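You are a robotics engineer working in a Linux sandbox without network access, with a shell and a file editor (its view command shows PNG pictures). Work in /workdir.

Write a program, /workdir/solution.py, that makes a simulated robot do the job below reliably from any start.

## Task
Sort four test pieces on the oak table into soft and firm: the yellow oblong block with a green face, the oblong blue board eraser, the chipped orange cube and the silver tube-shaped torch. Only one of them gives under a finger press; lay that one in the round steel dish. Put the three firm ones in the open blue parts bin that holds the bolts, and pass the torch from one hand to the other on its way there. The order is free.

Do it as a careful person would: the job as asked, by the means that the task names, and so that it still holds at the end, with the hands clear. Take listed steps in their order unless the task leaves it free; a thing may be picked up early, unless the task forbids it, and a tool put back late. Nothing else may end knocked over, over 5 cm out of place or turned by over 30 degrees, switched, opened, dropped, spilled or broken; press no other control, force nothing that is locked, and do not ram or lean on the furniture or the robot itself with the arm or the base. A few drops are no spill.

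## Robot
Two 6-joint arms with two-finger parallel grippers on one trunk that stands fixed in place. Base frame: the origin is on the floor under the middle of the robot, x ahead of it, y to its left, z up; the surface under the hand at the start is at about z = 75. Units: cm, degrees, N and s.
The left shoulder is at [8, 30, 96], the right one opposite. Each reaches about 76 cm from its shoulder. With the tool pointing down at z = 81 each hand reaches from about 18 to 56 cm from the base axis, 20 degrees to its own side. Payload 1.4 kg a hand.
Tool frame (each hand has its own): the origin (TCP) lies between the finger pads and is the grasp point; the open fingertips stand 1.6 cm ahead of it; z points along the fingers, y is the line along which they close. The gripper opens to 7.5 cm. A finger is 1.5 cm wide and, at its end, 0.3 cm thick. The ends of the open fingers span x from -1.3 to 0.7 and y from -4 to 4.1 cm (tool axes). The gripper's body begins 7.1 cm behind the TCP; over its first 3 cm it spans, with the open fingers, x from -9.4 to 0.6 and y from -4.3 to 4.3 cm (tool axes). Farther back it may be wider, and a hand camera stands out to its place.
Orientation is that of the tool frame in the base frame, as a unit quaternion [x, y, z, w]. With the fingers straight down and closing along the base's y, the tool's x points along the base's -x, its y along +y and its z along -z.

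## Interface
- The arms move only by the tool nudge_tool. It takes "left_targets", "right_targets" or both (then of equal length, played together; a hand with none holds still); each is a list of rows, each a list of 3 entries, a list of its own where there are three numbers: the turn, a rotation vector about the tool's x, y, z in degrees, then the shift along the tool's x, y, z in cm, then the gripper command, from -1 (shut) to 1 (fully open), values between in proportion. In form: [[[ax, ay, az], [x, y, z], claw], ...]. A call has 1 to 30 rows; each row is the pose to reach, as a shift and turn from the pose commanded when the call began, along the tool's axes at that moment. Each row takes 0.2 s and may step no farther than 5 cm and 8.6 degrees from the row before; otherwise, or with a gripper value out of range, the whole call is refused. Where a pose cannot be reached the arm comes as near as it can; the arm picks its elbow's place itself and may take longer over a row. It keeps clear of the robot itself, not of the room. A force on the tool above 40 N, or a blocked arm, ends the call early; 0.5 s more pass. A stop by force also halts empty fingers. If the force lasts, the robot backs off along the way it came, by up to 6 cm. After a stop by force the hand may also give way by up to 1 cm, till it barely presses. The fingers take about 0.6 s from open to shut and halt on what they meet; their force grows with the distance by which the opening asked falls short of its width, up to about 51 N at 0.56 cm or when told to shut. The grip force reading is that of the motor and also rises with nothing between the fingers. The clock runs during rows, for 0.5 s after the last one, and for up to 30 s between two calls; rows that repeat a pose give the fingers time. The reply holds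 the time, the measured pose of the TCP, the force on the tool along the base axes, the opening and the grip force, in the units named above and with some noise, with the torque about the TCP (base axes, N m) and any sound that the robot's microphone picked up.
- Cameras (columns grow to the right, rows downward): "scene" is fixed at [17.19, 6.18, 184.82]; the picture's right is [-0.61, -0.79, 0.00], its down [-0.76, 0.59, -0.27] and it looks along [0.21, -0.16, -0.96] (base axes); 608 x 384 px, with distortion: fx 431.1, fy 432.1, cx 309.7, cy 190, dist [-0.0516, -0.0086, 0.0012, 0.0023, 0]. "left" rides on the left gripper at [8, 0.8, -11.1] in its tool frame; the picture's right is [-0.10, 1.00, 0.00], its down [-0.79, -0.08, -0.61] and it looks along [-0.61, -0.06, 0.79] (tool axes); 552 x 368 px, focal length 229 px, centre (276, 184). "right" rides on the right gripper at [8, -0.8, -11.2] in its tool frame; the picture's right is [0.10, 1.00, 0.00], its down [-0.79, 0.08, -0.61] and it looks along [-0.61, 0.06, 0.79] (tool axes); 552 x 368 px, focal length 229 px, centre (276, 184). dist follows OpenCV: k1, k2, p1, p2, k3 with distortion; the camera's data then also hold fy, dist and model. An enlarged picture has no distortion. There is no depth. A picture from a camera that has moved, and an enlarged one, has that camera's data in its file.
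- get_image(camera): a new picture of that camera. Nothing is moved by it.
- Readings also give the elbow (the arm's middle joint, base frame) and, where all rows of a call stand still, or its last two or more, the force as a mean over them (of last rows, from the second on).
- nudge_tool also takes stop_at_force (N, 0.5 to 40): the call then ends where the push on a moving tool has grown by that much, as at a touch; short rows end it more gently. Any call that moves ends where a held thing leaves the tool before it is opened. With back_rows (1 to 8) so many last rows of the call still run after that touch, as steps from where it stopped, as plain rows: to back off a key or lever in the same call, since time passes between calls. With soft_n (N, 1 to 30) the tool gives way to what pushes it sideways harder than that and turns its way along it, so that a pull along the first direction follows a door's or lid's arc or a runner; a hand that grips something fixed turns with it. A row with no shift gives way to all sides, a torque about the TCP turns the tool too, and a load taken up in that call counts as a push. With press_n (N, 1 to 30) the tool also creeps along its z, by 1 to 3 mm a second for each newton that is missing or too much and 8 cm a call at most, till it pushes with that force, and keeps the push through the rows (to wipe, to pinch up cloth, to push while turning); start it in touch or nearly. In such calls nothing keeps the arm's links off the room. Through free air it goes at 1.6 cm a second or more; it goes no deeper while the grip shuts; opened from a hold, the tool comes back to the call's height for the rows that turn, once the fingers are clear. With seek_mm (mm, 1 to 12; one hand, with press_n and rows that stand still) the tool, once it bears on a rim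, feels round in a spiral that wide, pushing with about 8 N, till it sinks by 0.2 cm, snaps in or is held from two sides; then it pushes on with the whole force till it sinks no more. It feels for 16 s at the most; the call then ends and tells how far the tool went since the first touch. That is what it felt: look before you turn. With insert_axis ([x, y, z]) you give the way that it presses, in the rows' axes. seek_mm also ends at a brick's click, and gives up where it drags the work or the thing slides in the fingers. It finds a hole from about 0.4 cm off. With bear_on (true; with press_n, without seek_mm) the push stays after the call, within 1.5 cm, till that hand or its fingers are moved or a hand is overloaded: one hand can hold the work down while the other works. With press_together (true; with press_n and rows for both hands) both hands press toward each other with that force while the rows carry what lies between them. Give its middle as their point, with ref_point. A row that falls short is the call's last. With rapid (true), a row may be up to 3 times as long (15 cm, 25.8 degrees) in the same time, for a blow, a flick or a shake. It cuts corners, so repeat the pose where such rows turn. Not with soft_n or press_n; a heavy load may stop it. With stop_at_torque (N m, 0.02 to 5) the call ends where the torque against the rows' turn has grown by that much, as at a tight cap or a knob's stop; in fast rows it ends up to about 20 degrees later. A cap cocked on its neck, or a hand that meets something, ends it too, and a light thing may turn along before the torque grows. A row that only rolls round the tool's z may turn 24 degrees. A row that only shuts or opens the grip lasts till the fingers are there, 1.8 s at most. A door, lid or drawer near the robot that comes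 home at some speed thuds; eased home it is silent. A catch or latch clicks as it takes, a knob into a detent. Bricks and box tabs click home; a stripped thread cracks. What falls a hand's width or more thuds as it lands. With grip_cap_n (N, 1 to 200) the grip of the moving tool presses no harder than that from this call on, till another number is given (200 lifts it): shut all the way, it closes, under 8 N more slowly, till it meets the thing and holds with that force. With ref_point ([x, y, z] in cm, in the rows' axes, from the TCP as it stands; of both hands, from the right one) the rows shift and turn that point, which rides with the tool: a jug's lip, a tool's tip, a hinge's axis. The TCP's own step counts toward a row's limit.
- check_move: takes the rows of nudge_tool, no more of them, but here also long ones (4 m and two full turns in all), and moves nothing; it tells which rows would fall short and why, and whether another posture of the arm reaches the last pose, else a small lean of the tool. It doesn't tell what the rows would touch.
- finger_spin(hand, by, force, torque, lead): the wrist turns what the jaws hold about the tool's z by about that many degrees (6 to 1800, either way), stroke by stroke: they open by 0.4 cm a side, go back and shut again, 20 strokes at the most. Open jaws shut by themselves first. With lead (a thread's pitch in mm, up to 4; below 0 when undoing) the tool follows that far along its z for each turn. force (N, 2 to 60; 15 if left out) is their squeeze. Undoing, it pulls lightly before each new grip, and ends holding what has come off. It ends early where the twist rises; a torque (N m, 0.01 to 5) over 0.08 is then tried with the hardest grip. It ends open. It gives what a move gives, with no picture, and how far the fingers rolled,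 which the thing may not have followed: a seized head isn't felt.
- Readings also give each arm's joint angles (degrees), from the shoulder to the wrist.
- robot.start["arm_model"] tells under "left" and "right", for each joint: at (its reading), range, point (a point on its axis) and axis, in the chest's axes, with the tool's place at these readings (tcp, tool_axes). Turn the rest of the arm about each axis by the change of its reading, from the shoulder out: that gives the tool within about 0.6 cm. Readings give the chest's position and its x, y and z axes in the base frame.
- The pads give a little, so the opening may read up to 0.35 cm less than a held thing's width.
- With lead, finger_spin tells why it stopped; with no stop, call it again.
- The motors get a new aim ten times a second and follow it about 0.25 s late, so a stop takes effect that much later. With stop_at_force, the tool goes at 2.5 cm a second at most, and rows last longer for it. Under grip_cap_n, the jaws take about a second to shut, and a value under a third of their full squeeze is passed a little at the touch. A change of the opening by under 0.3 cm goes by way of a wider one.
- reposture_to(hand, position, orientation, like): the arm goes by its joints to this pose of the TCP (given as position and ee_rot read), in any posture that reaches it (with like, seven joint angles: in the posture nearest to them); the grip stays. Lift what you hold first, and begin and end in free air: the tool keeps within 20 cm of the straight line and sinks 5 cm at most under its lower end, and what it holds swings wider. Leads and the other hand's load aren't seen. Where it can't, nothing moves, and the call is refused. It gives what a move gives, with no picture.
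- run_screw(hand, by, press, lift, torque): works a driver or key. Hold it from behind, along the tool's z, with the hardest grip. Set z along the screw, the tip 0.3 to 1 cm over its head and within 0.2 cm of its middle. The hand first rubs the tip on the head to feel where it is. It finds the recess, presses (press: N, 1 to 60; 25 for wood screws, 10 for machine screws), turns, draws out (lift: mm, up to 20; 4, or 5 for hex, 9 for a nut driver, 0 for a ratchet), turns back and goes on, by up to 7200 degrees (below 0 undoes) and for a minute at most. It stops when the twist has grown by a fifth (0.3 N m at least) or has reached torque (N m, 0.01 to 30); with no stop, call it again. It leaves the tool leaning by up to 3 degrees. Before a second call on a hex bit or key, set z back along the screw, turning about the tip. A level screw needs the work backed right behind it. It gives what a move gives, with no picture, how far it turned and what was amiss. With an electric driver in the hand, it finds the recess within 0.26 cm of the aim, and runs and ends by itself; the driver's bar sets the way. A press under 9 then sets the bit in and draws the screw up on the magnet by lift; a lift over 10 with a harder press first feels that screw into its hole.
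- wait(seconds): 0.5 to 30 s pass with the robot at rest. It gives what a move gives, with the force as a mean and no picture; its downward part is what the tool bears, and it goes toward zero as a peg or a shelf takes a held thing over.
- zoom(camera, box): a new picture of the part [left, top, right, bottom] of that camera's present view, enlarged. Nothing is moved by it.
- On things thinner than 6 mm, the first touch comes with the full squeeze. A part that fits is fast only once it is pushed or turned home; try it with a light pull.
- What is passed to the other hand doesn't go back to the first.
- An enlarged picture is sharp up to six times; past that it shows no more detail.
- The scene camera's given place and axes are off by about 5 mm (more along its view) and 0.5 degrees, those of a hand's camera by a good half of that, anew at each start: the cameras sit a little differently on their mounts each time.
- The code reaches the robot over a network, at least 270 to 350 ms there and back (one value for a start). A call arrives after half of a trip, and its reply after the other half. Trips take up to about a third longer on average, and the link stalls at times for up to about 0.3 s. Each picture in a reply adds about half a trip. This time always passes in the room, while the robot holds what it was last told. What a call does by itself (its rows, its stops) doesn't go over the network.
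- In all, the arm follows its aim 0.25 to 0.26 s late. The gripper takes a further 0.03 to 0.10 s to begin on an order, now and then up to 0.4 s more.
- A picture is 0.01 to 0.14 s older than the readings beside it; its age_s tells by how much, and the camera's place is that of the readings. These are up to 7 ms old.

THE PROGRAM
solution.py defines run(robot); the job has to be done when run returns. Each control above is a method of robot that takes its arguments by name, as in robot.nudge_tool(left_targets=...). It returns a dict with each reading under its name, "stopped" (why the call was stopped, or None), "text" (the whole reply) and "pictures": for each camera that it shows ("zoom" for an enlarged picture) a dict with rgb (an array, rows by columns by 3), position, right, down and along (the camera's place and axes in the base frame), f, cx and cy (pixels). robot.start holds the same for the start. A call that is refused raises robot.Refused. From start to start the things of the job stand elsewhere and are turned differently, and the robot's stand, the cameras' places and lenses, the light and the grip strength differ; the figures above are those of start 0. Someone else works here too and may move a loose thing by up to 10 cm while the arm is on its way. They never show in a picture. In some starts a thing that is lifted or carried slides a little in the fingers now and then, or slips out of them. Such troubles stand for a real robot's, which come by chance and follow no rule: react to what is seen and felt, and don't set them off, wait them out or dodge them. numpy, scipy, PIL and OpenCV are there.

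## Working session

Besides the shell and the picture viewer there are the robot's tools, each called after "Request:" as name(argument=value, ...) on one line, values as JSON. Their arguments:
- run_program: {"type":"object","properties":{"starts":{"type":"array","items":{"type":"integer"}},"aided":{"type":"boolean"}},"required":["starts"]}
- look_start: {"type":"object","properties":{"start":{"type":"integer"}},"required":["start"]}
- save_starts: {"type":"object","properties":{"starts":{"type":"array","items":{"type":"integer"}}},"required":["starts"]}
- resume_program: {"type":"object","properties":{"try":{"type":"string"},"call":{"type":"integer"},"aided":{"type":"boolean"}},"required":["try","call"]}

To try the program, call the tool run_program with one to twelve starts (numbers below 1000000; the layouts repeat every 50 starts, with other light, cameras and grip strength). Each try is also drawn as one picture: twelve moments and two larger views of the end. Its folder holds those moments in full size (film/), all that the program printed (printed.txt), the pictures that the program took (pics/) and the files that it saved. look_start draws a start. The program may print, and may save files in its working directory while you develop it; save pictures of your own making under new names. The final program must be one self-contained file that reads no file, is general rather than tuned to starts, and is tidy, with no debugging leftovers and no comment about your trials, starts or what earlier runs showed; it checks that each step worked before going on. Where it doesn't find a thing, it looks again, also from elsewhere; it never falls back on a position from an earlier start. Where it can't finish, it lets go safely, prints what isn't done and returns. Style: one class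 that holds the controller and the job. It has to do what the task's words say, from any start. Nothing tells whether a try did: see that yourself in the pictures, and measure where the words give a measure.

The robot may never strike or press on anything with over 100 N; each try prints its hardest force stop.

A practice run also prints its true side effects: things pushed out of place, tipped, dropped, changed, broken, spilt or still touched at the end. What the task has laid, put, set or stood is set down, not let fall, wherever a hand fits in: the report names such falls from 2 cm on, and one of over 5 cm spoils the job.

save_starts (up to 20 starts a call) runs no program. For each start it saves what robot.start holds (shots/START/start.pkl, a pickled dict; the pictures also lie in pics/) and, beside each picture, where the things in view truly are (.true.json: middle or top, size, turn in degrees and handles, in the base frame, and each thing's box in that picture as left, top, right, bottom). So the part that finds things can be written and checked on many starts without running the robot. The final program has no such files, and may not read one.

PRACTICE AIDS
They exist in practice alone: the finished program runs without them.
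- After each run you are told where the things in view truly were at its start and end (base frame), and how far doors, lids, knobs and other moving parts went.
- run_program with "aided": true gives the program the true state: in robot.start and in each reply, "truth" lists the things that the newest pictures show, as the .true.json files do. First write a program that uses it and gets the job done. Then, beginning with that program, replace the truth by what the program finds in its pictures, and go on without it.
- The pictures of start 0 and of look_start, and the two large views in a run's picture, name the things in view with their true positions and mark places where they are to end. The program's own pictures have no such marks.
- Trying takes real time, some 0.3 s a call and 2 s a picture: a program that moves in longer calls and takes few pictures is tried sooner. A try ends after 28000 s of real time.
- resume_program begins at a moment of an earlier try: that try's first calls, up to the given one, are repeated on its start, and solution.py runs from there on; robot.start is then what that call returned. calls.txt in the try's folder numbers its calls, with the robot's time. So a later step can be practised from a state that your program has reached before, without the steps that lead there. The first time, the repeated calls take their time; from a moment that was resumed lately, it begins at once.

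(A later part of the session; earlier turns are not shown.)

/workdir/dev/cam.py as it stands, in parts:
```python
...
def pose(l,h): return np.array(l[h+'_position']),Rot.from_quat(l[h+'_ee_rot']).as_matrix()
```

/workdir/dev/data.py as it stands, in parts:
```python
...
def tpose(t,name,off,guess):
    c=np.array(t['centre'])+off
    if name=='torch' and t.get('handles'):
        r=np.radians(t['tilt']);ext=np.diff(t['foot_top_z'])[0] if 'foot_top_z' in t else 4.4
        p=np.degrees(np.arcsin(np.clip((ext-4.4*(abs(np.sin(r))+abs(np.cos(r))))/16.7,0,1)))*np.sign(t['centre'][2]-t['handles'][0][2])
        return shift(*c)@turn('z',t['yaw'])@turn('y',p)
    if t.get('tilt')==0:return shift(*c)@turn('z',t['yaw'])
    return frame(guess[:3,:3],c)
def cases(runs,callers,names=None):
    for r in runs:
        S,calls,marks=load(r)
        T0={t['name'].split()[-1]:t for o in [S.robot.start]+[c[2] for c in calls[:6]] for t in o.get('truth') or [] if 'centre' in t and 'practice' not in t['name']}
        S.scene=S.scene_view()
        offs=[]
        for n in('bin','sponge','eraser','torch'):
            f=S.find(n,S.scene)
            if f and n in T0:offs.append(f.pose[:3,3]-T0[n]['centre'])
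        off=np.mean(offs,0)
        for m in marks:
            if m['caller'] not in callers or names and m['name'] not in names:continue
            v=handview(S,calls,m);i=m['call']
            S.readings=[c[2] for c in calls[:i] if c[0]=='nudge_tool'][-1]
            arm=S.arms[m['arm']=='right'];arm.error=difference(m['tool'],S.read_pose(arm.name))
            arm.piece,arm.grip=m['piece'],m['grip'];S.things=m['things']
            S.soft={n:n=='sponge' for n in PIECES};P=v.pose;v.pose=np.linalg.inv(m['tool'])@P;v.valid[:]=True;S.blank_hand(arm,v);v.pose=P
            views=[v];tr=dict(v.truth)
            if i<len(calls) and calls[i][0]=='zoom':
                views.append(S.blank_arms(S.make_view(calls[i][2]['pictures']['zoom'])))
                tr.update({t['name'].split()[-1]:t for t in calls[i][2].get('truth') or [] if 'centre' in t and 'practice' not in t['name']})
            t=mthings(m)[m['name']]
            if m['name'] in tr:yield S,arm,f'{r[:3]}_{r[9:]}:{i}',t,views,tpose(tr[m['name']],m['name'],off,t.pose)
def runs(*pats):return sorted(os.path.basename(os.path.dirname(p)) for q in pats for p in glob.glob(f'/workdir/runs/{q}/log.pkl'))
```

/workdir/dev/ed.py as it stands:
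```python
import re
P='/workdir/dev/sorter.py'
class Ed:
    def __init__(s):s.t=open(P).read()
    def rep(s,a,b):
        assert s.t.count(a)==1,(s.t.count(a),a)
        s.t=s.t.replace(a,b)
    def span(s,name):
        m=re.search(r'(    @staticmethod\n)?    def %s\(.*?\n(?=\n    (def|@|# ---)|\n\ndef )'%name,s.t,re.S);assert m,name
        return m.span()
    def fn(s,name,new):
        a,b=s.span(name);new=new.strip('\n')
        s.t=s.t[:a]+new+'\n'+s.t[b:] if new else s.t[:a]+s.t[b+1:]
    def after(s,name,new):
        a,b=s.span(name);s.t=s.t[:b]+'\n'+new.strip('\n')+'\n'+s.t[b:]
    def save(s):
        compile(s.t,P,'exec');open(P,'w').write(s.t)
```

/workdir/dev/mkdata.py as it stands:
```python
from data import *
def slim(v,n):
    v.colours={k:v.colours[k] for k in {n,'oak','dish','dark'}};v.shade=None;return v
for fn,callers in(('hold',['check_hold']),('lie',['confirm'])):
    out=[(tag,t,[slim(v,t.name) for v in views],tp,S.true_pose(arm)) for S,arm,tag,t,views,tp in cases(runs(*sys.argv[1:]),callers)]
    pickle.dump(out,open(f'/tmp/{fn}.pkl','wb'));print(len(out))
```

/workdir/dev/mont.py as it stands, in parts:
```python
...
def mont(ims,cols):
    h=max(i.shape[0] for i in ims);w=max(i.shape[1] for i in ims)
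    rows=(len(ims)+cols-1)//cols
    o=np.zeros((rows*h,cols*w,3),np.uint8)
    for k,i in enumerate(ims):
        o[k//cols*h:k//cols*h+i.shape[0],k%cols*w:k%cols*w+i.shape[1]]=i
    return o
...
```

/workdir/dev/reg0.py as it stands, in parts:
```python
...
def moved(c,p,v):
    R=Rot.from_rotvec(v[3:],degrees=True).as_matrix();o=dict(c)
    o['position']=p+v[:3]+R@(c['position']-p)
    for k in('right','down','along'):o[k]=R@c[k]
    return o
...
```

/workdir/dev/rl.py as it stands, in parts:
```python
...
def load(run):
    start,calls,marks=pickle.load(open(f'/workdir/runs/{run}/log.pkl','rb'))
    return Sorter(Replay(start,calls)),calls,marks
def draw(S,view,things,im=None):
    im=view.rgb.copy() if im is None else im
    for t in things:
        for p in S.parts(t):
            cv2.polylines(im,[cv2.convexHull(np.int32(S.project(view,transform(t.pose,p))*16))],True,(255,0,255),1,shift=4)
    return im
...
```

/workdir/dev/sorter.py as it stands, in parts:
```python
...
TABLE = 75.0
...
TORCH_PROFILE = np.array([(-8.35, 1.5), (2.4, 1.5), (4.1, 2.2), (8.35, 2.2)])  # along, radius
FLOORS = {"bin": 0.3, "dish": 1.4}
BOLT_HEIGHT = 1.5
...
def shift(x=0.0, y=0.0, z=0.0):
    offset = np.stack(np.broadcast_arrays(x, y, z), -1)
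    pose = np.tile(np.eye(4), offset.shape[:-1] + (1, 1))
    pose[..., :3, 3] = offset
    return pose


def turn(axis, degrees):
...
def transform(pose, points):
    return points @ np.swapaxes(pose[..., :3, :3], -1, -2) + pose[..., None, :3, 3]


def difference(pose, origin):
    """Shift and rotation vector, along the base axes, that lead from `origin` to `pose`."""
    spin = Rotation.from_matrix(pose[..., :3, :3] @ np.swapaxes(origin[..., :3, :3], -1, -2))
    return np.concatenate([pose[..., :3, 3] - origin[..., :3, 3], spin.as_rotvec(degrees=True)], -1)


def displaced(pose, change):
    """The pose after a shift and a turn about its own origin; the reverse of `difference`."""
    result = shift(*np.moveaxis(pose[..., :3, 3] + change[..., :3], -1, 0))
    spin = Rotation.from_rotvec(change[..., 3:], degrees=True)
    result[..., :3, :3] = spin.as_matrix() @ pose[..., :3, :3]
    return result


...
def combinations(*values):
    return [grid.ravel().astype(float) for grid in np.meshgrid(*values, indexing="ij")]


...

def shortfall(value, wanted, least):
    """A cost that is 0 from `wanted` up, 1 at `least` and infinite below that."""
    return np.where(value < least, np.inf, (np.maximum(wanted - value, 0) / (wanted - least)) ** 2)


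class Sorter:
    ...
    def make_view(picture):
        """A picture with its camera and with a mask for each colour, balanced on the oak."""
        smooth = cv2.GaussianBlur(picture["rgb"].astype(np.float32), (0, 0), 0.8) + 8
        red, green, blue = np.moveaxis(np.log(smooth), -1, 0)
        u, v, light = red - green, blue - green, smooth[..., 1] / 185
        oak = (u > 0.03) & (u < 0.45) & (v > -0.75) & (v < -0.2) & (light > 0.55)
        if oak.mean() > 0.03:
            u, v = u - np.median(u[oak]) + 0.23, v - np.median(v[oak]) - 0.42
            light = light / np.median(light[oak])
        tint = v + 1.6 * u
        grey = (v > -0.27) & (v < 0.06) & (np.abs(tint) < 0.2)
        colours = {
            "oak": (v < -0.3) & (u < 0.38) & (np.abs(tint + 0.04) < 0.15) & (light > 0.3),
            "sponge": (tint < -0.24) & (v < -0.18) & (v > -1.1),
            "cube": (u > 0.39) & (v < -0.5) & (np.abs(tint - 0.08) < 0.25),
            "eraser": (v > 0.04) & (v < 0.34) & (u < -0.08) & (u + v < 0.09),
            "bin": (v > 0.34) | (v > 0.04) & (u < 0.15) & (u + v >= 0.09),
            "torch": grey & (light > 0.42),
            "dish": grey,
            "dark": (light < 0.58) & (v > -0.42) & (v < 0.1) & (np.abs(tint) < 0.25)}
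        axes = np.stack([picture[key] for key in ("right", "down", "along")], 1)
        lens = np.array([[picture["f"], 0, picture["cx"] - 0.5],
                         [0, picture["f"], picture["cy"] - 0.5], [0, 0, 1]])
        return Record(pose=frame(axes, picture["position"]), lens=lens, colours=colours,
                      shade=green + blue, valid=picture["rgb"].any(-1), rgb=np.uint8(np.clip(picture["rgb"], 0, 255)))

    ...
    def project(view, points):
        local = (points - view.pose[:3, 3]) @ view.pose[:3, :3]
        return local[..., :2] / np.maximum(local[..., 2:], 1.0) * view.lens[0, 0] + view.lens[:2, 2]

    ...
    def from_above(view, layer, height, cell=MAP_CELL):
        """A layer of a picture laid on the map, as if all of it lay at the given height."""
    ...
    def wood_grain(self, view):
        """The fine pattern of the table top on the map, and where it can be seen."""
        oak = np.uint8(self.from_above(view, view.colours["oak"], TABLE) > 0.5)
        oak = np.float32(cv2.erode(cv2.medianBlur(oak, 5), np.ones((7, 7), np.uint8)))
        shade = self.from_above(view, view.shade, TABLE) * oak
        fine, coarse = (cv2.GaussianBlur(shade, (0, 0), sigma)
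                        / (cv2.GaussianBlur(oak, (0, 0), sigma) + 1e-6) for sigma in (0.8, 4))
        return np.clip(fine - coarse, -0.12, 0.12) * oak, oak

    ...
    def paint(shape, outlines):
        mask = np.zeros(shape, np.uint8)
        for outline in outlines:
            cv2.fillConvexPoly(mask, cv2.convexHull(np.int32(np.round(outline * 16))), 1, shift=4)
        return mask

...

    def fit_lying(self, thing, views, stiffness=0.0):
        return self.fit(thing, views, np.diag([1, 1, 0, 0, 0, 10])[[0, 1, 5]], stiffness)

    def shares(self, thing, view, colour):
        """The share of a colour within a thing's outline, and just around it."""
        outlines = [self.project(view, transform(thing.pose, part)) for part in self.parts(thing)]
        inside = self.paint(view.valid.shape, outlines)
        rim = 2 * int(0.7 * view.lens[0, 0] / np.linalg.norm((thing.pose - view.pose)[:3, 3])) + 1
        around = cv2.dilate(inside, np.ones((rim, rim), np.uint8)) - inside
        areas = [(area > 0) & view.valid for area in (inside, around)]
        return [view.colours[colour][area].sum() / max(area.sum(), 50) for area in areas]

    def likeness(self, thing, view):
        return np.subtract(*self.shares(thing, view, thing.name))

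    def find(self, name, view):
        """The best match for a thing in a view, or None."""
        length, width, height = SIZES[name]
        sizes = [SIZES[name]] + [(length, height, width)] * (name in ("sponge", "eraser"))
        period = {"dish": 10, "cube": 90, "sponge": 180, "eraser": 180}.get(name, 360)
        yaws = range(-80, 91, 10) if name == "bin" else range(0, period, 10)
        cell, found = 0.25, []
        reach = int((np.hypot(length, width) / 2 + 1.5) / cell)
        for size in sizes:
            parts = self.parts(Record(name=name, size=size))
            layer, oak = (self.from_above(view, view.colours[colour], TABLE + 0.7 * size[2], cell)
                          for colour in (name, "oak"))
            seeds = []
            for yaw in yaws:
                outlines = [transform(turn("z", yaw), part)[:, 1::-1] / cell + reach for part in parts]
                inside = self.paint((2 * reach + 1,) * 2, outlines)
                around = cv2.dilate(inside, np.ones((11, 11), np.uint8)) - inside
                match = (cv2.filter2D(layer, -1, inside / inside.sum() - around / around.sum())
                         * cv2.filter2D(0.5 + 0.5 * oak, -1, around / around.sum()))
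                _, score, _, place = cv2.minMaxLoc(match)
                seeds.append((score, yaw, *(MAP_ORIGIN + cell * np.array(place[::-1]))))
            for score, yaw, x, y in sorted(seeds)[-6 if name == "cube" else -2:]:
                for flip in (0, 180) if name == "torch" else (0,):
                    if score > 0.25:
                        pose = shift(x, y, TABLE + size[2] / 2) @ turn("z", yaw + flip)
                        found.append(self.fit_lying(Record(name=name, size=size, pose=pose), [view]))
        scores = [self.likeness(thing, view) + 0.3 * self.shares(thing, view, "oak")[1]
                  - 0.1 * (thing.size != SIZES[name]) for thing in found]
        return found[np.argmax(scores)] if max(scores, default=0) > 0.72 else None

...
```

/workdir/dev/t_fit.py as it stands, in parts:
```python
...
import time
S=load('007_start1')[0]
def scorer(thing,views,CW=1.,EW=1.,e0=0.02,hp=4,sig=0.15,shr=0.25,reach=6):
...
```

View /workdir/view/a.png

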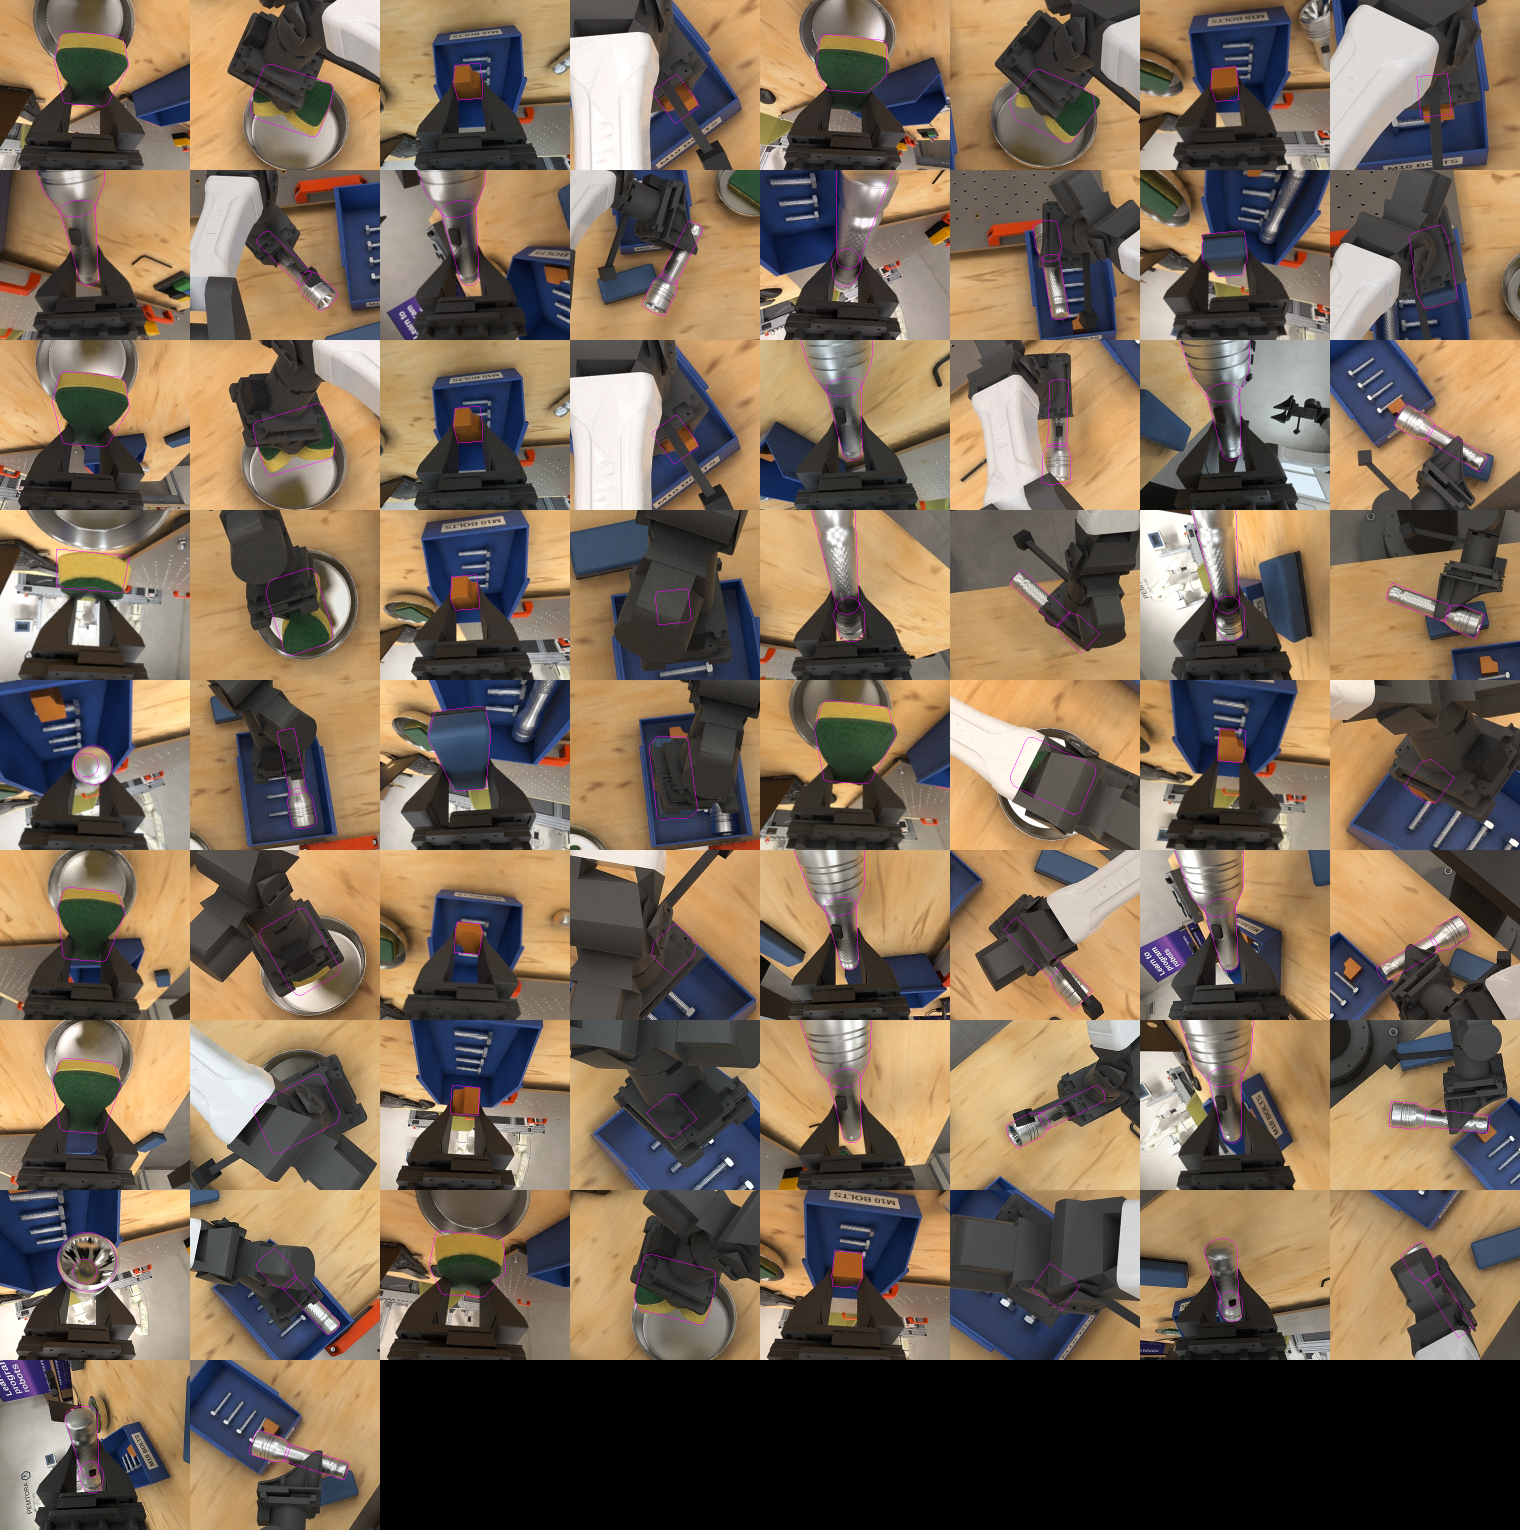

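```bash
cd /workdir; dev/L 008_start2 98 128; echo; dev/L 008_start5 88 116
```

```text
100 194.5 settle l [44.48 0.9 85.01] miss [-0.1 0. -0.2 0.3 0.1 0.1] lag [0.5 -0.5 1.8] n 2 Fz 1.3 [43.5, -1.1, 84.8] 60.0 74
101 199.3 travel r [43.99 -9.24 87.45] miss [-0.1 -0.2 0.2 -0.5 -0.1 -0.2] lag [0. 0. 0.] n 1 Fz 1.1
102 199.3 look r [0.82 0.56 0.26 0.46 0.95 0.3] [31 35] [3, 1]
104 202.9 settle r [43.99 -9.24 87.45] miss [0.1 0.1 -0. 0.2 -0.3 0.1] lag [-0.1 0.1 -0.4] n 2 Fz 1.0
105 205.4 glide r [42.2 -3.02 84.81] miss [-0.1 -0.1 -1. -0.8 0.7 0.4] lag [-0.1 0.1 -0.4] n 1 Fz -2.1
107 208.5 settle r [42.2 -3.02 84.81] miss [-0.1 -0. -0.1 -0.2 0. -0.3] lag [-0. 0.1 0.6] n 2 Fz -1.7
108 212.6 squeeze r 14 2.91 10.6 [42.23 -3.01 84.91] [43.5, -1.1, 84.9] 59.0 75
109 214.2 squeeze r 200 2.87 49.3 [42.22 -2.97 84.91] [43.5, -1.1, 84.9] 59.0 75
110 216.5 INHAND r [-2.78 -0.12 1.57] [-2.63 -0. 2.19] 2.87
110 216.5 open_to l 7.5 7.45 0.0 [44.78 0.64 86.04] [43.5, -1.2, 84.7] 59.0 75
111 219.2 glide l [38.11 3.18 86.79] miss [0.1 0.1 -0.5 0.3 0.5 0.] lag [0. 0. 0.] n 1 Fz -7.0
112 224.6 travel l [17.41 54.47 99.01] miss [0. 0. -0.4 -0.1 0.3 0.1] lag [0. 0. 0.] n 1 Fz -3.8
112 224.6 settle r [42.24 -3.07 84.9] miss [-0. -0. -0.2 -0.3 -0.6 -0.2] lag [-0. 0.1 0.6] n 0 Fz -0.2 [43.5, -1.2, 84.7] 59.0 75
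112 224.6 lay right bin
113 228.6 INHAND r [-2.42 -1.04 2.77] [-2.63 -0. 2.19] 2.85
113 228.6 travel r [57.9 12.09 88.29] miss [-1. -0.7 -2.1 -1.9 3.2 0.2] lag [-0. 0.1 0.6] n 1 Fz -2.1 [59.6, 10.0, 84.7] 0.0 114
114 228.6 look r [0.55 0.07 -1.12 -2.22 2.37 1.04] [23 24] [3, 1]
117 233.2 settle r [57.9 12.09 88.29] miss [0.2 0.1 -0.2 0.2 -0.4 -0.1] lag [0.9 0.9 3.] n 2 Fz -1.2 [61.1, 11.4, 88.1] -1.0 110
118 235.4 glide r [57.9 12.09 84.29] miss [-0. 0. -0.3 0. -0. -0.1] lag [0.9 0.9 3.] n 1 Fz -2.8 [60.9, 11.2, 84.0] -1.0 110
118 235.4 settle r [57.9 12.09 84.29] miss [-0. 0. -0.3 0. -0. -0.1] lag [0.9 0.9 3.] n 0 Fz -2.8 [60.9, 11.2, 84.0] -1.0 110
119 237.2 glide r [57.9 12.09 80.79] miss [0.1 0.2 1.2 0.9 -1.2 -0.] lag [0.9 0.9 3.] n 1 Fz -0.7 [61.1, 11.4, 82.2] -1.0 109
121 240.2 settle r [57.9 12.09 80.79] miss [0. 0.1 0.1 0.3 -0.1 -0.1] lag [0.9 0.7 1.6] n 2 Fz -0.8 [60.9, 11.4, 81.2] -1.0 110
122 242.7 glide r [57.9 12.09 78.69] miss [0. 0.1 0.5 0.3 -0.1 -0.1] lag [0.9 0.7 1.6] n 1 Fz -0.3 [60.9, 11.4, 79.4] -1.0 110
123 244.7 glide r [57.9 12.09 77.89] miss [0.3 0.3 1.2 0.9 -0.7 -0.2] lag [0.9 0.7 1.6] n 1 Fz 1.0 [61.2, 11.6, 79.4] -1.0 109
124 246.6 glide r [57.9 12.09 77.09] miss [0.5 0.5 2. 1.4 -1.4 -0.1] lag [0.9 0.7 1.6] n 1 Fz 1.5 [61.4, 11.8, 79.4] -1.0 108
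125 249.3 open_to r 3.9 3.95 0.0 [58.83 12.94 79.34] [61.3, 12.9, 77.0] -2.0 159
127 252.4 look r [0.58 0.44 -0.95 -2.52 2.16 1.35] [12 13] [3, 1]

 89 165.0 settle l [46.59 2.34 84.9] miss [-0.2 -0. -0.3 -0.1 0.6 -0.3] lag [0.6 -0.8 1.5] n 2 Fz 0.5 [44.5, 0.9, 85.0] -135.0 59
 90 169.8 travel r [43.54 -7.54 86.17] miss [0.2 -0.2 0.4 -0.4 -0.7 -0.3] lag [0. 0. 0.] n 1 Fz 3.0
 91 169.8 look r [-0.21 -0.79 0.59 1.79 -2.46 0.08] [43 44] [7, 7]
 92 172.1 settle r [43.54 -7.54 86.17] miss [-0.1 -0. -0. 0.1 0. 0.] lag [-0.2 0.2 -0.3] n 1 Fz 2.2
 93 174.6 glide r [43.09 -0.7 84.78] miss [-0. 0.1 0.3 0.9 -0.5 0.6] lag [-0.2 0.2 -0.3] n 1 Fz 2.1
 94 176.0 settle r [43.09 -0.7 84.78] miss [-0. 0. -0. 0.2 0. 0.] lag [-0.1 0.1 -0.6] n 1 Fz 1.6
 95 179.5 squeeze r 14 3.83 11.6 [42.97 -0.63 84.74] [44.5, 0.9, 84.8] -134.0 59
 96 180.6 squeeze r 200 3.33 56.7 [43.13 -0.68 84.63] [44.4, 0.8, 84.8] -135.0 59
 97 182.8 INHAND r [-1.17 0.83 0.41] [-0.55 0. 0.56] 3.31
 97 182.8 open_to l 7.5 7.45 0.1 [46.91 1.87 85.71] [44.5, 0.8, 84.7] -135.0 61
 98 185.5 glide l [41.49 5.68 88.34] miss [0.1 -0.2 -0. -0.3 -0.1 -0.1] lag [0. 0. 0.] n 1 Fz -2.3
 99 190.4 travel l [17.4 54.48 99.01] miss [0.1 -0.2 -0.3 -0.5 -0. 0.2] lag [0. 0. 0.] n 1 Fz -1.6
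 99 190.4 settle r [42.91 -0.77 84.64] miss [0.3 0.1 -0.2 -1.1 0.7 -0.2] lag [-0.1 0.1 -0.6] n 0 Fz 0.5 [44.4, 0.8, 84.6] -135.0 61
 99 190.4 lay right bin
100 194.2 INHAND r [-1.3 0.2 0.89] [-0.55 0. 0.56] 3.31
100 194.2 travel r [58.79 10.73 88.33] miss [-0.8 -0.5 -1.2 -1.8 2.9 0.1] lag [-0.1 0.1 -0.6] n 1 Fz 0.0 [59.8, 11.1, 86.8] -175.0 115
101 194.2 look r [-0.61 -0.66 0.28 0.57 -0.01 0.86] [15 16] [7, 7]
105 200.4 settle r [58.79 10.73 88.33] miss [0. 0. -0.4 0.3 -0.6 0.1] lag [0.9 0.8 3.] n 3 Fz -2.0 [60.8, 11.4, 87.9] 180.0 105
106 202.5 glide r [58.79 10.73 84.33] miss [0.2 0.3 2.1 1.5 -2.1 -0.1] lag [0.9 0.8 3.] n 1 Fz -0.1 [61.0, 11.6, 86.5] 179.0 103
108 205.6 settle r [58.79 10.73 84.33] miss [0. 0.1 0. 0.1 -0.3 0.1] lag [0.9 0.7 1.5] n 2 Fz -0.8 [60.8, 11.5, 84.4] 180.0 104
109 207.4 glide r [58.79 10.73 80.83] miss [0.1 0.2 0.7 0.2 -0.3 0.2] lag [0.9 0.7 1.5] n 1 Fz 0.8 [60.9, 11.5, 81.6] 180.0 104
110 208.9 settle r [58.79 10.73 80.83] miss [0.1 -0. 0.2 0.2 -0.3 0.] lag [0.8 0.5 1.] n 1 Fz -0.7 [60.8, 11.5, 81.0] 180.0 104
111 211.4 glide r [58.79 10.73 78.73] miss [0.1 0.1 0.3 0.3 -0.3 0.1] lag [0.8 0.5 1.] n 1 Fz 0.3 [60.8, 11.5, 79.1] 180.0 104
112 213.2 glide r [58.79 10.73 77.93] miss [0.4 0.3 1.2 1. -1.1 0.] lag [0.8 0.5 1.] n 1 Fz 1.6 [61.1, 11.7, 79.2] 180.0 104
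113 215.1 glide r [58.79 10.73 77.13] miss [0.6 0.5 2. 1.9 -2.2 0.2] lag [0.8 0.5 1.] n 1 Fz 4.6 [61.3, 12.0, 79.3] 180.0 103
114 217.6 open_to r 3.9 3.94 0.0 [59.36 11.35 79.22] [61.3, 13.0, 77.1] -175.0 130
116 220.7 look r [-0.61 -0.66 0.28 0.57 -0.01 0.86] 0 [7, 7]
```

```bash
cd /workdir; python3 - <<'E'
import sys;sys.path.insert(0,'/workdir/dev')
from t_fit import *
ims=[]
for tag,t,views,tp,tool in pickle.load(open('/tmp/hold.pkl','rb')):
    if tag in('008_2:114','008_5:101'):
        v=views[0]
        for im in(v.rgb,draw(S,v,[t]),draw(S,v,[Record(name=t.name,size=t.size,pose=tp)])):ims.append(cv2.resize(im[60:290,180:380],None,fx=2.2,fy=2.2,interpolation=cv2.INTER_CUBIC))
        print(tag,t.pose[:3,0],tp[:3,0],np.linalg.inv(tool)@v.pose)
save('a',mont(ims,3))
S2,calls,marks=load('008_start2')
for i in(90,92,100,109,110,112,113,117,121,124,125):
    print(i,[t for t in calls[i-1][2]['truth'] if t['name']=='torch'])
E
```

```text
008_2:114 [ 0.99 -0.   -0.14] [0.99 0.   0.12] [[  0.1   -0.79  -0.61   7.68]
 [  1.     0.08   0.06  -0.93]
 [ -0.    -0.61   0.79 -10.63]
 [  0.     0.     0.     1.  ]]
008_5:101 [-1.   -0.01 -0.03] [-0.99 -0.09  0.08] [[  0.1   -0.79  -0.61   8.17]
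 [  1.     0.08   0.06  -0.38]
 [ -0.    -0.61   0.79 -11.1 ]
 [  0.     0.     0.     1.  ]]
90 [{'name': 'torch', 'centre': [37.7, 27.6, 77.2], 'size': [16.7, 4.4, 4.4], 'yaw': 36.0, 'tilt': 0, 'foot_top_z': [75.0, 79.4], 'handles': [[35.9, 26.1, 76.8]]}]
92 [{'name': 'torch', 'centre': [36.9, 27.6, 80.8], 'size': [16.7, 4.4, 4.4], 'yaw': 36.0, 'tilt': 2, 'foot_top_z': [78.3, 83.3], 'handles': [[35.0, 26.1, 80.4]]}]
100 [{'name': 'torch', 'centre': [43.5, -1.1, 84.8], 'size': [16.7, 4.4, 4.4], 'yaw': 60.0, 'tilt': 74, 'foot_top_z': [82.1, 87.6], 'handles': [[42.7, -3.3, 84.8]]}]
109 [{'name': 'torch', 'centre': [43.5, -1.1, 84.9], 'size': [16.7, 4.4, 4.4], 'yaw': 59.0, 'tilt': 75, 'foot_top_z': [82.2, 87.6], 'handles': [[42.7, -3.4, 84.9]]}]
110 [{'name': 'torch', 'centre': [43.5, -1.2, 84.7], 'size': [16.7, 4.4, 4.4], 'yaw': 59.0, 'tilt': 75, 'foot_top_z': [81.9, 87.5], 'handles': [[42.7, -3.5, 84.7]]}]
112 [{'name': 'torch', 'centre': [43.5, -1.2, 84.7], 'size': [16.7, 4.4, 4.4], 'yaw': 59.0, 'tilt': 75, 'foot_top_z': [81.9, 87.5], 'handles': [[42.7, -3.5, 84.7]]}]
113 [{'name': 'torch', 'centre': [59.6, 10.0, 84.7], 'size': [16.7, 4.4, 4.4], 'yaw': 0.0, 'tilt': 114, 'foot_top_z': [80.8, 88.6], 'handles': [[57.4, 9.7, 85.2]]}]
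117 [{'name': 'torch', 'centre': [61.1, 11.4, 88.1], 'size': [16.7, 4.4, 4.4], 'yaw': -1.0, 'tilt': 110, 'foot_top_z': [85.0, 91.2], 'handles': [[58.8, 11.0, 88.4]]}]
121 [{'name': 'torch', 'centre': [60.9, 11.4, 81.2], 'size': [16.7, 4.4, 4.4], 'yaw': -1.0, 'tilt': 110, 'foot_top_z': [78.0, 84.3], 'handles': [[58.6, 11.0, 81.5]]}]
124 [{'name': 'torch', 'centre': [61.4, 11.8, 79.4], 'size': [16.7, 4.4, 4.4], 'yaw': -1.0, 'tilt': 108, 'foot_top_z': [76.5, 82.3], 'handles': [[59.1, 11.4, 79.6]]}]
125 [{'name': 'torch', 'centre': [61.3, 12.9, 77.0], 'size': [16.7, 4.4, 4.4], 'yaw': -2.0, 'tilt': 159, 'foot_top_z': [73.3, 80.7], 'handles': [[58.9, 13.2, 77.1]]}]
```

View /workdir/view/a.png

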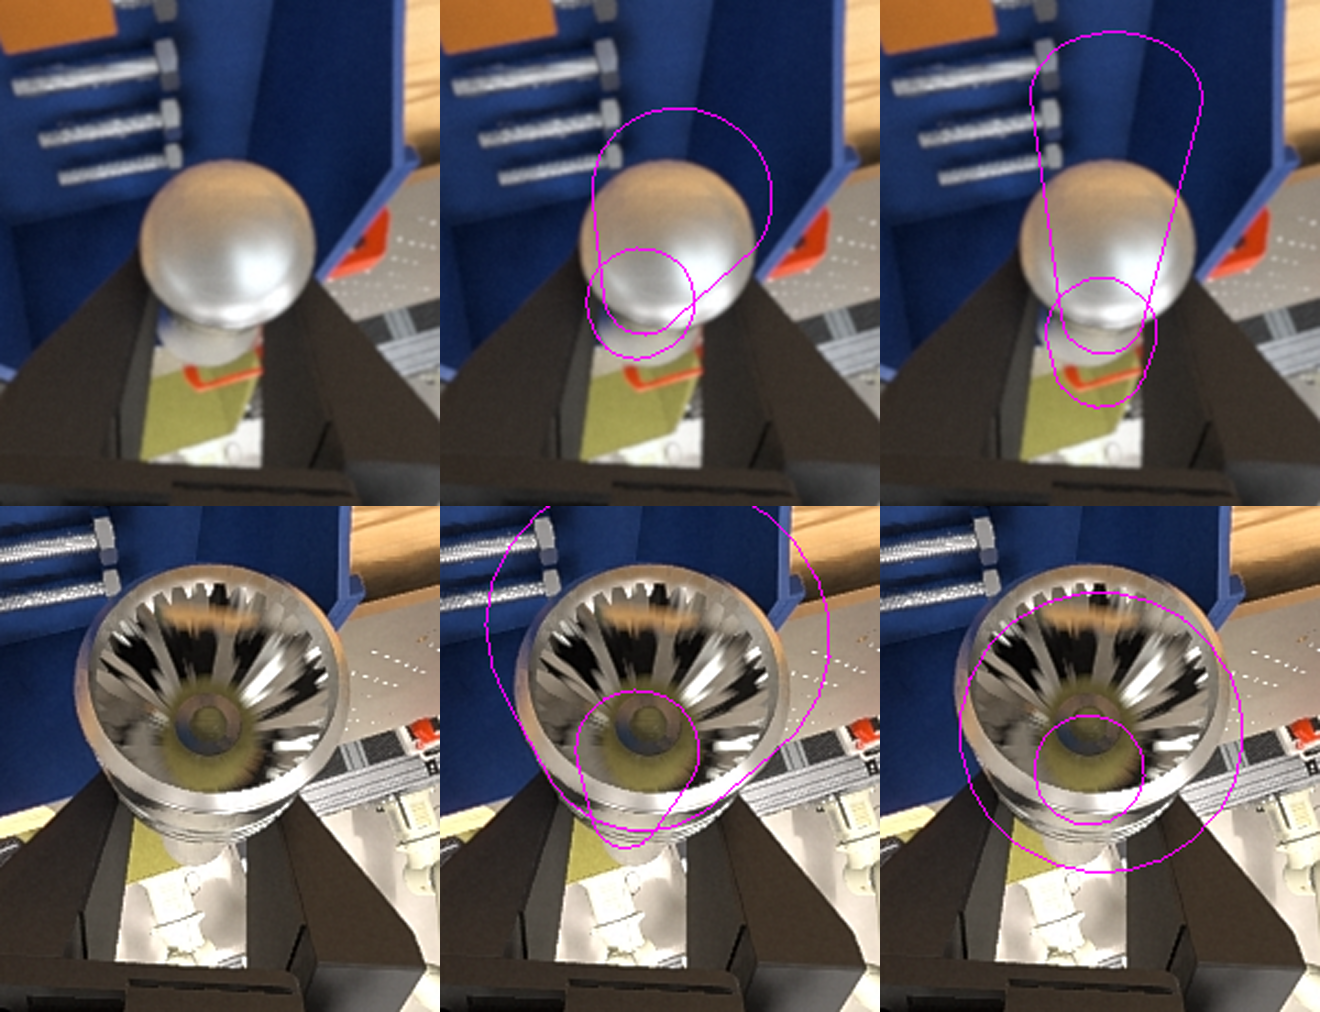

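```bash
cd /workdir; dev/L 008_start2 37 52 | grep -E "cube|look|travel"; dev/L 008_start6 33 45 | grep -E "cube|look|travel"; grep -h -o "lag \[[^]]*\]" runs/00[78]*/log.txt | tr -d '[]' | awk '{if($4<m)m=$4; h[int($4*5-0.5)]++} END{for(k in h)print k/5,h[k]}' | sort -n | head -8 | tr '\n' ';'
python3 - <<'E'
import sys;sys.path.insert(0,'/workdir/dev')
from ed import *
e=Ed()
e.rep('''                      shade=green + blue, valid=picture["rgb"].any(-1), rgb=np.uint8(np.clip(picture["rgb"], 0, 255)))''','''                      rgb=smooth, valid=picture["rgb"].any(-1))''')
e.rep('''self.from_above(view, view.shade, TABLE) * oak''','''self.from_above(view, np.log(view.rgb[..., 1:]).sum(-1), TABLE) * oak''')
e.fn('fit','''
    @staticmethod
    def pixels_per_cm(view, thing):
        return view.lens[0, 0] / np.linalg.norm((thing.pose - view.pose)[:3, 3])

    def silhouette(self, thing, view):
        return self.paint(view.valid.shape, [self.project(view, transform(thing.pose, part))
                                             for part in self.parts(thing)])

    def outline_score(self, thing, view):
        """A function of a pose: how well the thing's outline lies on edges that bound its colour."""
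        parts, scale = self.parts(thing), self.pixels_per_cm(view, thing)
        pixels = self.project(view, transform(thing.pose, np.vstack(parts)))
        low, high = np.clip([pixels.min(0) - 6 * scale, pixels.max(0) + 6 * scale],
                            0, view.valid.shape[::-1]).astype(int)
        if min(high - low) < 10:
            return lambda pose: 0.0
        crop = np.s_[low[1]:high[1], low[0]:high[0]]
        weight = np.pad(view.valid[crop][2:-2, 2:-2], 2) / scale
        own = np.float32(view.colours[thing.name][crop])
        if thing.name in ("eraser", "torch"):  # their shaded sides look grey
            own = np.maximum(own, np.float32(0.6) * view.colours["dish"][crop])
        if thing.name == "torch":  # its rim mirrors what is around it
            own = grown(own, 0.25 * scale)
        down, right = np.gradient(sum(blurred(own, sigma) * sigma for sigma in scale * np.array([0.15, 0.45])))
        inward = 1.25 * (right + 1j * down) * weight
        down, right = np.gradient(np.log(blurred(view.rgb[crop], 0.9) + 7), axis=(0, 1))
        energy = (right**2 + down**2).sum(-1)
        edges = ((right + 1j * down) ** 2).sum(-1) / (0.5 * energy + blurred(energy, 4) + 4e-4)
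        edges = (blurred(edges.real, 1.5) + 1j * blurred(edges.imag, 1.5)) * weight

        def score(pose):
            mask = self.paint(own.shape, [self.project(view, transform(pose, part)) - low for part in parts])
            total = 0.0
            for contour in cv2.findContours(mask, cv2.RETR_EXTERNAL, cv2.CHAIN_APPROX_NONE)[0]:
                x, y = contour[::2, 0].T
                normal = (np.roll(y - 1j * x, -2) - np.roll(y - 1j * x, 2)) / 4
                total += np.vdot(normal, inward[y, x]) + np.vdot(normal**2 / (abs(normal) + 1e-6), edges[y, x])
            return total.real

        return score

    def fit(self, thing, views, moved, spans, stiffness):
        """The thing at the best of the poses `moved(a, b, c)`, sought within `spans` of zero."""
        scores = [self.outline_score(thing, view) for view in views]
        steps = np.stack(combinations(*[(-1, 0, 1)] * 3), 1)

        def merit(change):
            pose = moved(*change)
            return sum(score(pose) for score in scores) - stiffness * np.linalg.norm(change)

        def climb(change):
            for stride in (0.5, 0.25, 0.12, 0.06):
                for _ in range(6):
                    step = max(stride * steps, key=lambda step: merit(change + step))
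                    change = change + step
                    if not step.any():
                        break
            return change

        grid = np.stack(combinations(*[range(-span, span + 1) for span in spans]), 1)
        starts = [np.zeros(3)] + [change for change in sorted(grid, key=merit)[-3:] if change.any()]
        return Record(name=thing.name, size=thing.size, pose=moved(*max(map(climb, starts), key=merit)))
''')
e.fn('fit_lying','''
    def fit_lying(self, thing, views, spans=(1, 1, 1), stiffness=0.05):
        return self.fit(thing, views, lambda x, y, yaw: displaced(thing.pose, np.array([x, y, 0, 0, 0, 10 * yaw])),
                        spans, stiffness)
''')
e.fn('shares','''
    def shares(self, thing, view, colour):
        """The share of a colour within a thing's outline, and just around it."""
        inside = self.silhouette(thing, view)
        around = grown(inside, 0.7 * self.pixels_per_cm(view, thing)) - inside
        areas = [(area > 0) & view.valid for area in (inside, around)]
        return [view.colours[colour][area].sum() / max(area.sum(), 50) for area in areas]
''')
e.rep('''def shortfall(''','''def blurred(layer, sigma):
    return cv2.GaussianBlur(layer, (0, 0), sigma)


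def grown(layer, radius):
    return cv2.dilate(layer, cv2.getStructuringElement(cv2.MORPH_ELLIPSE, (2 * round(radius) + 1,) * 2))


def shortfall(''')
e.rep('''                        pose = shift(x, y, TABLE + size[2] / 2) @ turn("z", yaw + flip)
''','''                        rest = TORCH_REST if name == "torch" else (size[2] / 2, 0)
                        pose = shift(x, y, TABLE + rest[0]) @ turn("z", yaw + flip) @ turn("y", rest[1])
''')
e.rep('''FLOORS = {''','''TORCH_REST = (1.94, -3.0)  # height of the middle and pitch when it lies on head and tail
FLOORS = {''')
e.rep('''[-6 if name == "cube" else -2:]''','''[-3 if name == "cube" else -2:]''')
e.save()
p='dev/rl.py';s=open(p).read()
s=s.replace("im=view.rgb.copy() if im is None else im","im=u8(view) if im is None else im").replace("def draw(","def u8(v):return np.uint8(np.clip(v.rgb-8,0,255))\ndef draw(")
open(p,'w').write(s)
p='dev/data.py';s=open(p).read()
s=s.replace("*np.sign(t['centre'][2]-t['handles'][0][2])","*np.sign(t['handles'][0][2]-t['centre'][2]+0.39*np.cos(r))-3*np.cos(r);c[2]-=0.26*np.cos(r)")
s=s.replace("            if m['name'] in tr:yield","""            if t.name=='torch' and r<'009':t=Record(name=t.name,size=t.size,pose=t.pose@shift(z=-.26)@turn('y',-3))
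            if m['name'] in tr:yield""")
open(p,'w').write(s)
E
python3 dev/t_find2.py 0 1 2 3 4 5 6 7 8 9 50 51 54 60; python3 dev/mkdata.py '007*' '008*'
cat > dev/t_lie.py <<'E'
from data import *
S=load('007_start1')[0];R=np.random.default_rng(0);res={}
for tag,t,views,tp,tool in pickle.load(open('/tmp/lie.pkl','rb')):
    g=Record(name=t.name,size=t.size,pose=displaced(tp,R.normal(size=6)*[.7,.7,0,0,0,5]))
    f=S.fit_lying(g,views,(2,2,1),0.5);d=difference(np.linalg.inv(tp)@f.pose,np.eye(4))[[0,1,5]]
    res.setdefault(t.name,[]).append(f"{d.round(1)}{S.likeness(f,views[0]):.2f}/{S.shares(f,views[0],'oak')[0]:.2f}".replace('  ',' '))
for k,v in res.items():print(k,' '.join(v))
E
python3 dev/t_lie.py
```

```text
 37 78.7 travel l [37.8 3.95 85.2] miss [0.1 0.2 0.3 -0.1 -0.3 0.3] lag [0. 0. 0.] n 2 Fz -0.1
 38 78.7 look l [0.55 1.63 0.04 -0.35 -0.72 1.29] [76 82] [1, 2]
 38 78.7 fit cube [0. 0. 0. 0. 0. -0.] [0.81]
 41 83.0 look l [0.5 1.54 0. -0.34 -0.61 1.29] [56 57] [2, 3]
 41 83.0 fit cube [0. 0. 0. 0. 0. -0.] [0.0]
 41 83.0 PRINT the cube is not where it was
 46 96.8 travel l [17.41 54.47 99.01] miss [-0. 0.3 -0.6 0.8 0.4 -0.7] lag [-0.3 0.1 -0.5] n 2 Fz 1.3
 50 96.8 cube [38.1 11.25 76.5] 57 3.0 0.76 [37.7, 10.1, 76.5] 46.0 0
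 50 96.8 sort_piece cube
 51 96.8 plan_carry cube 0.4 left [0. 0. 0.7] [0.34 0. -0.94]
 51 96.8 pick left cube [0. 0. 0.7]
 52 106.5 travel l [38.05 11.35 85.2] miss [-0.3 0.3 -0.3 0.5 0.6 0.2] lag [-0.3 0.1 -0.5] n 1 Fz 0.8
 33 56.9 cube [42.1 -12.6 76.5] 46 3.0 0.77 [42.1, -13.5, 76.5] 48.0 0
 33 56.9 sort_piece cube
 34 56.9 plan_carry cube 0.6 right [0. 0. 0.7] [0.47 0. -0.88]
 34 56.9 pick right cube [0. 0. 0.7]
 35 66.8 travel r [42.1 -12.65 85.2] miss [0.2 -0.1 0.4 0.1 -0.5 -0.4] lag [0. 0. 0.] n 1 Fz -0.7
 36 66.8 look r [0.04 0.88 0.11 1.25 -0.84 1.2] [52 60] [4, 4]
 36 66.8 fit cube [0. 0. 0. 0. 0. 0.] [0.0]
 36 66.8 PRINT the cube is not where it was
 39 74.6 travel r [17.4 -54.46 99.] miss [0.2 0.1 -0.5 0.4 -0. 0.4] lag [0. 0. 0.] n 1 Fz -0.9
 43 74.6 cube [35.85 -16.85 76.5] 44 3.0 0.75 [35.9, -17.7, 76.5] 44.0 0
 43 74.6 sort_piece cube
 44 74.6 plan_carry cube 0.6 right [0. 0. 0.7] [0.47 0. -0.88]
 44 74.6 pick right cube [0. 0. 0.7]
 45 84.5 travel r [35.85 -16.85 85.2] miss [0.2 -0.1 0.3 0.1 -0.6 -0.4] lag [0. 0. 0.] n 1 Fz 1.5
-3 1;-1 4;-0.8 31;-0.6 74;-0.4 67;-0.2 67;0 122;0.2 4;0 |bi 0.88 0.0 1 |di 0.60 0.5 |sp 0.80 0.9 |er 0.75 0.3 0 |cu 0.66 0.3 -0 |to 0.68 0.2 0 3.8
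1 |bi 0.87 0.0 1 |dish NONE |sp 0.92 0.1 |er 0.74 0.1 1 |cu 0.70 0.1 2 |to 0.72 0.3 2 3.7
2 |bi 0.90 0.0 -1 |di 0.67 |sp 0.92 0.3 |er 0.71 0.3 0 |cu 0.71 0.2 2 |to 0.66 0.4 0 3.5
3 |bi 0.89 0.0 -1 |di 0.58 0.2 |sp 0.93 0.3 |er 0.69 0.3 1 |cu 0.76 0.2 -1 |to 0.68 0.2 -0 3.5
4 |bi 0.89 0.0 0 |di 0.91 0.3 |sp 0.87 0.4 |er 0.72 0.1 -1 |cu 0.67 0.4 -2 |to 0.72 0.3 1 3.5
5 |bi 0.90 0.0 0 |di 0.79 0.2 |sp 0.95 0.1 |er 0.78 0.0 0 |cu 0.70 0.0 2 |to 0.68 0.2 1 3.4
6 |bi 0.89 0.0 0 |di 0.88 0.0 |sp 0.94 0.1 |er 0.79 0.1 0 |cu 0.73 0.0 0 |to 0.70 0.1 0 3.4
7 |bi 0.90 0.0 0 |di 0.87 |sp 0.90 0.3 |er 0.72 0.2 -1 |cu 0.72 0.1 -0 |to 0.71 0.3 1 3.5
8 |bi 0.90 0.0 0 |di 0.87 0.4 |sp 0.90 0.3 |er 0.60 0.4 -1 |cu 0.76 0.3 -2 |to 0.73 0.2 -1 3.7
9 |bin NONE |di 0.72 |sp 0.93 0.0 |er 0.77 0.1 -1 |cu 0.79 0.1 -1 |to 0.75 0.3 1 3.7
50 |bi 0.89 0.0 0 |di 0.59 0.3 |sponge NONE |er 0.76 0.2 0 |cu 0.64 0.3 4 |to 0.69 0.1 0 3.6
51 |bi 0.91 0.0 -1 |di 0.79 0.2 |sp 0.76 0.3 |er 0.78 0.1 -1 |cu 0.52 1.0 -4 |to 0.74 0.3 1 3.5
54 |bin NONE |di 0.76 0.0 |sp 0.57 0.3 |er 0.63 0.3 0 |cu 0.69 0.4 -2 |to 0.74 0.4 1 3.6
60 |bi 0.88 0.0 1 |di 0.87 0.2 |sp 0.88 0.3 |er 0.69 0.4 1 |cu 0.67 0.3 5 |to 0.69 0.8 0 3.6
33
51
sponge [-0.1 -0.4 -1.9]0.94/0.05 [ 0. -0.2 0.1]0.93/0.06 [-0.3 -0.5 -0.8]0.96/0.01 [ 0. -0.3 -0.1]0.95/0.03 [ 0.1 -0.6 -0.3]0.92/0.07 [-0. -0.3 -1.7]0.93/0.06 [-2.  0.1 -0.9]0.93/0.06 [-1.2 0.5 2.3]0.80/0.03 [0.3 0.1 1.2]0.97/0.03 [0. 0. 0.6]0.95/0.04 [0. 0.1 0.2]0.92/0.07 [ 0.2 0.2 -0.7]0.92/0.06 [ 0.1 -0. -0.2]0.92/0.07 [ 0.2 -0. -0.1]0.93/0.06 [ 0. -0.  0.2]0.96/0.04 [-0.2 -0. -0. ]0.94/0.04
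cube [ 0.1 -0.3 -0.9]0.80/0.15 [ 0.2 -0.2 -0.1]0.79/0.16 [0.6 1.2 3.8]0.69/0.30 [ 0.2 -0.1 0.5]0.88/0.12 [ 0.1 -0.2 1. ]0.79/0.14 [ 0.1 -0.3 0.2]0.81/0.13 [-0.1 0. -0.6]0.80/0.18 [-0.1 0. -0.5]0.78/0.21 [ 0.2 -0.1 3.3]0.83/0.16 [-0.1 0.  1.2]0.87/0.12 [-0.  0.1 3.3]0.81/0.17 [0.1 0. 2.2]0.81/0.18 [-0.2 0. -0.6]0.77/0.20 [-0.3 -0.  0.2]0.80/0.19 [-0.1 -0. -0.2]0.86/0.11 [-0.3 0. -0.8]0.87/0.08 [-0.3 -0.4 -1.9]0.00/0.00 [ 0. -0. -0.8]0.87/0.12 [ 0. -0.  0.1]0.89/0.11
torch [-0. -0.1 0.2]0.69/0.21 [ 0. -0.  0.4]0.72/0.18 [ 0.3 -0. -0.1]0.72/0.19 [ 0.2 -0.  0.6]0.74/0.18 [0.1 0.1 0.4]0.77/0.17 [0.1 0.1 0.7]0.76/0.17 [-0.1 -0.1 0.5]0.68/0.23 [-0.1 -0.1 0.5]0.72/0.21 [-0. -0.1 0.8]0.70/0.22 [ 0.1 -0.1 0.8]0.69/0.22 [0.2 0.1 0.4]0.66/0.26 [0.2 0.1 0.5]0.66/0.27
eraser [-0.2 -0.1 1.2]0.67/0.03 [-0.1 -0.2 2.1]0.63/0.03 [ 0.4 -0.4 -0.2]0.81/0.01 [ 0.3 -0.1 0.7]0.77/0.03
```

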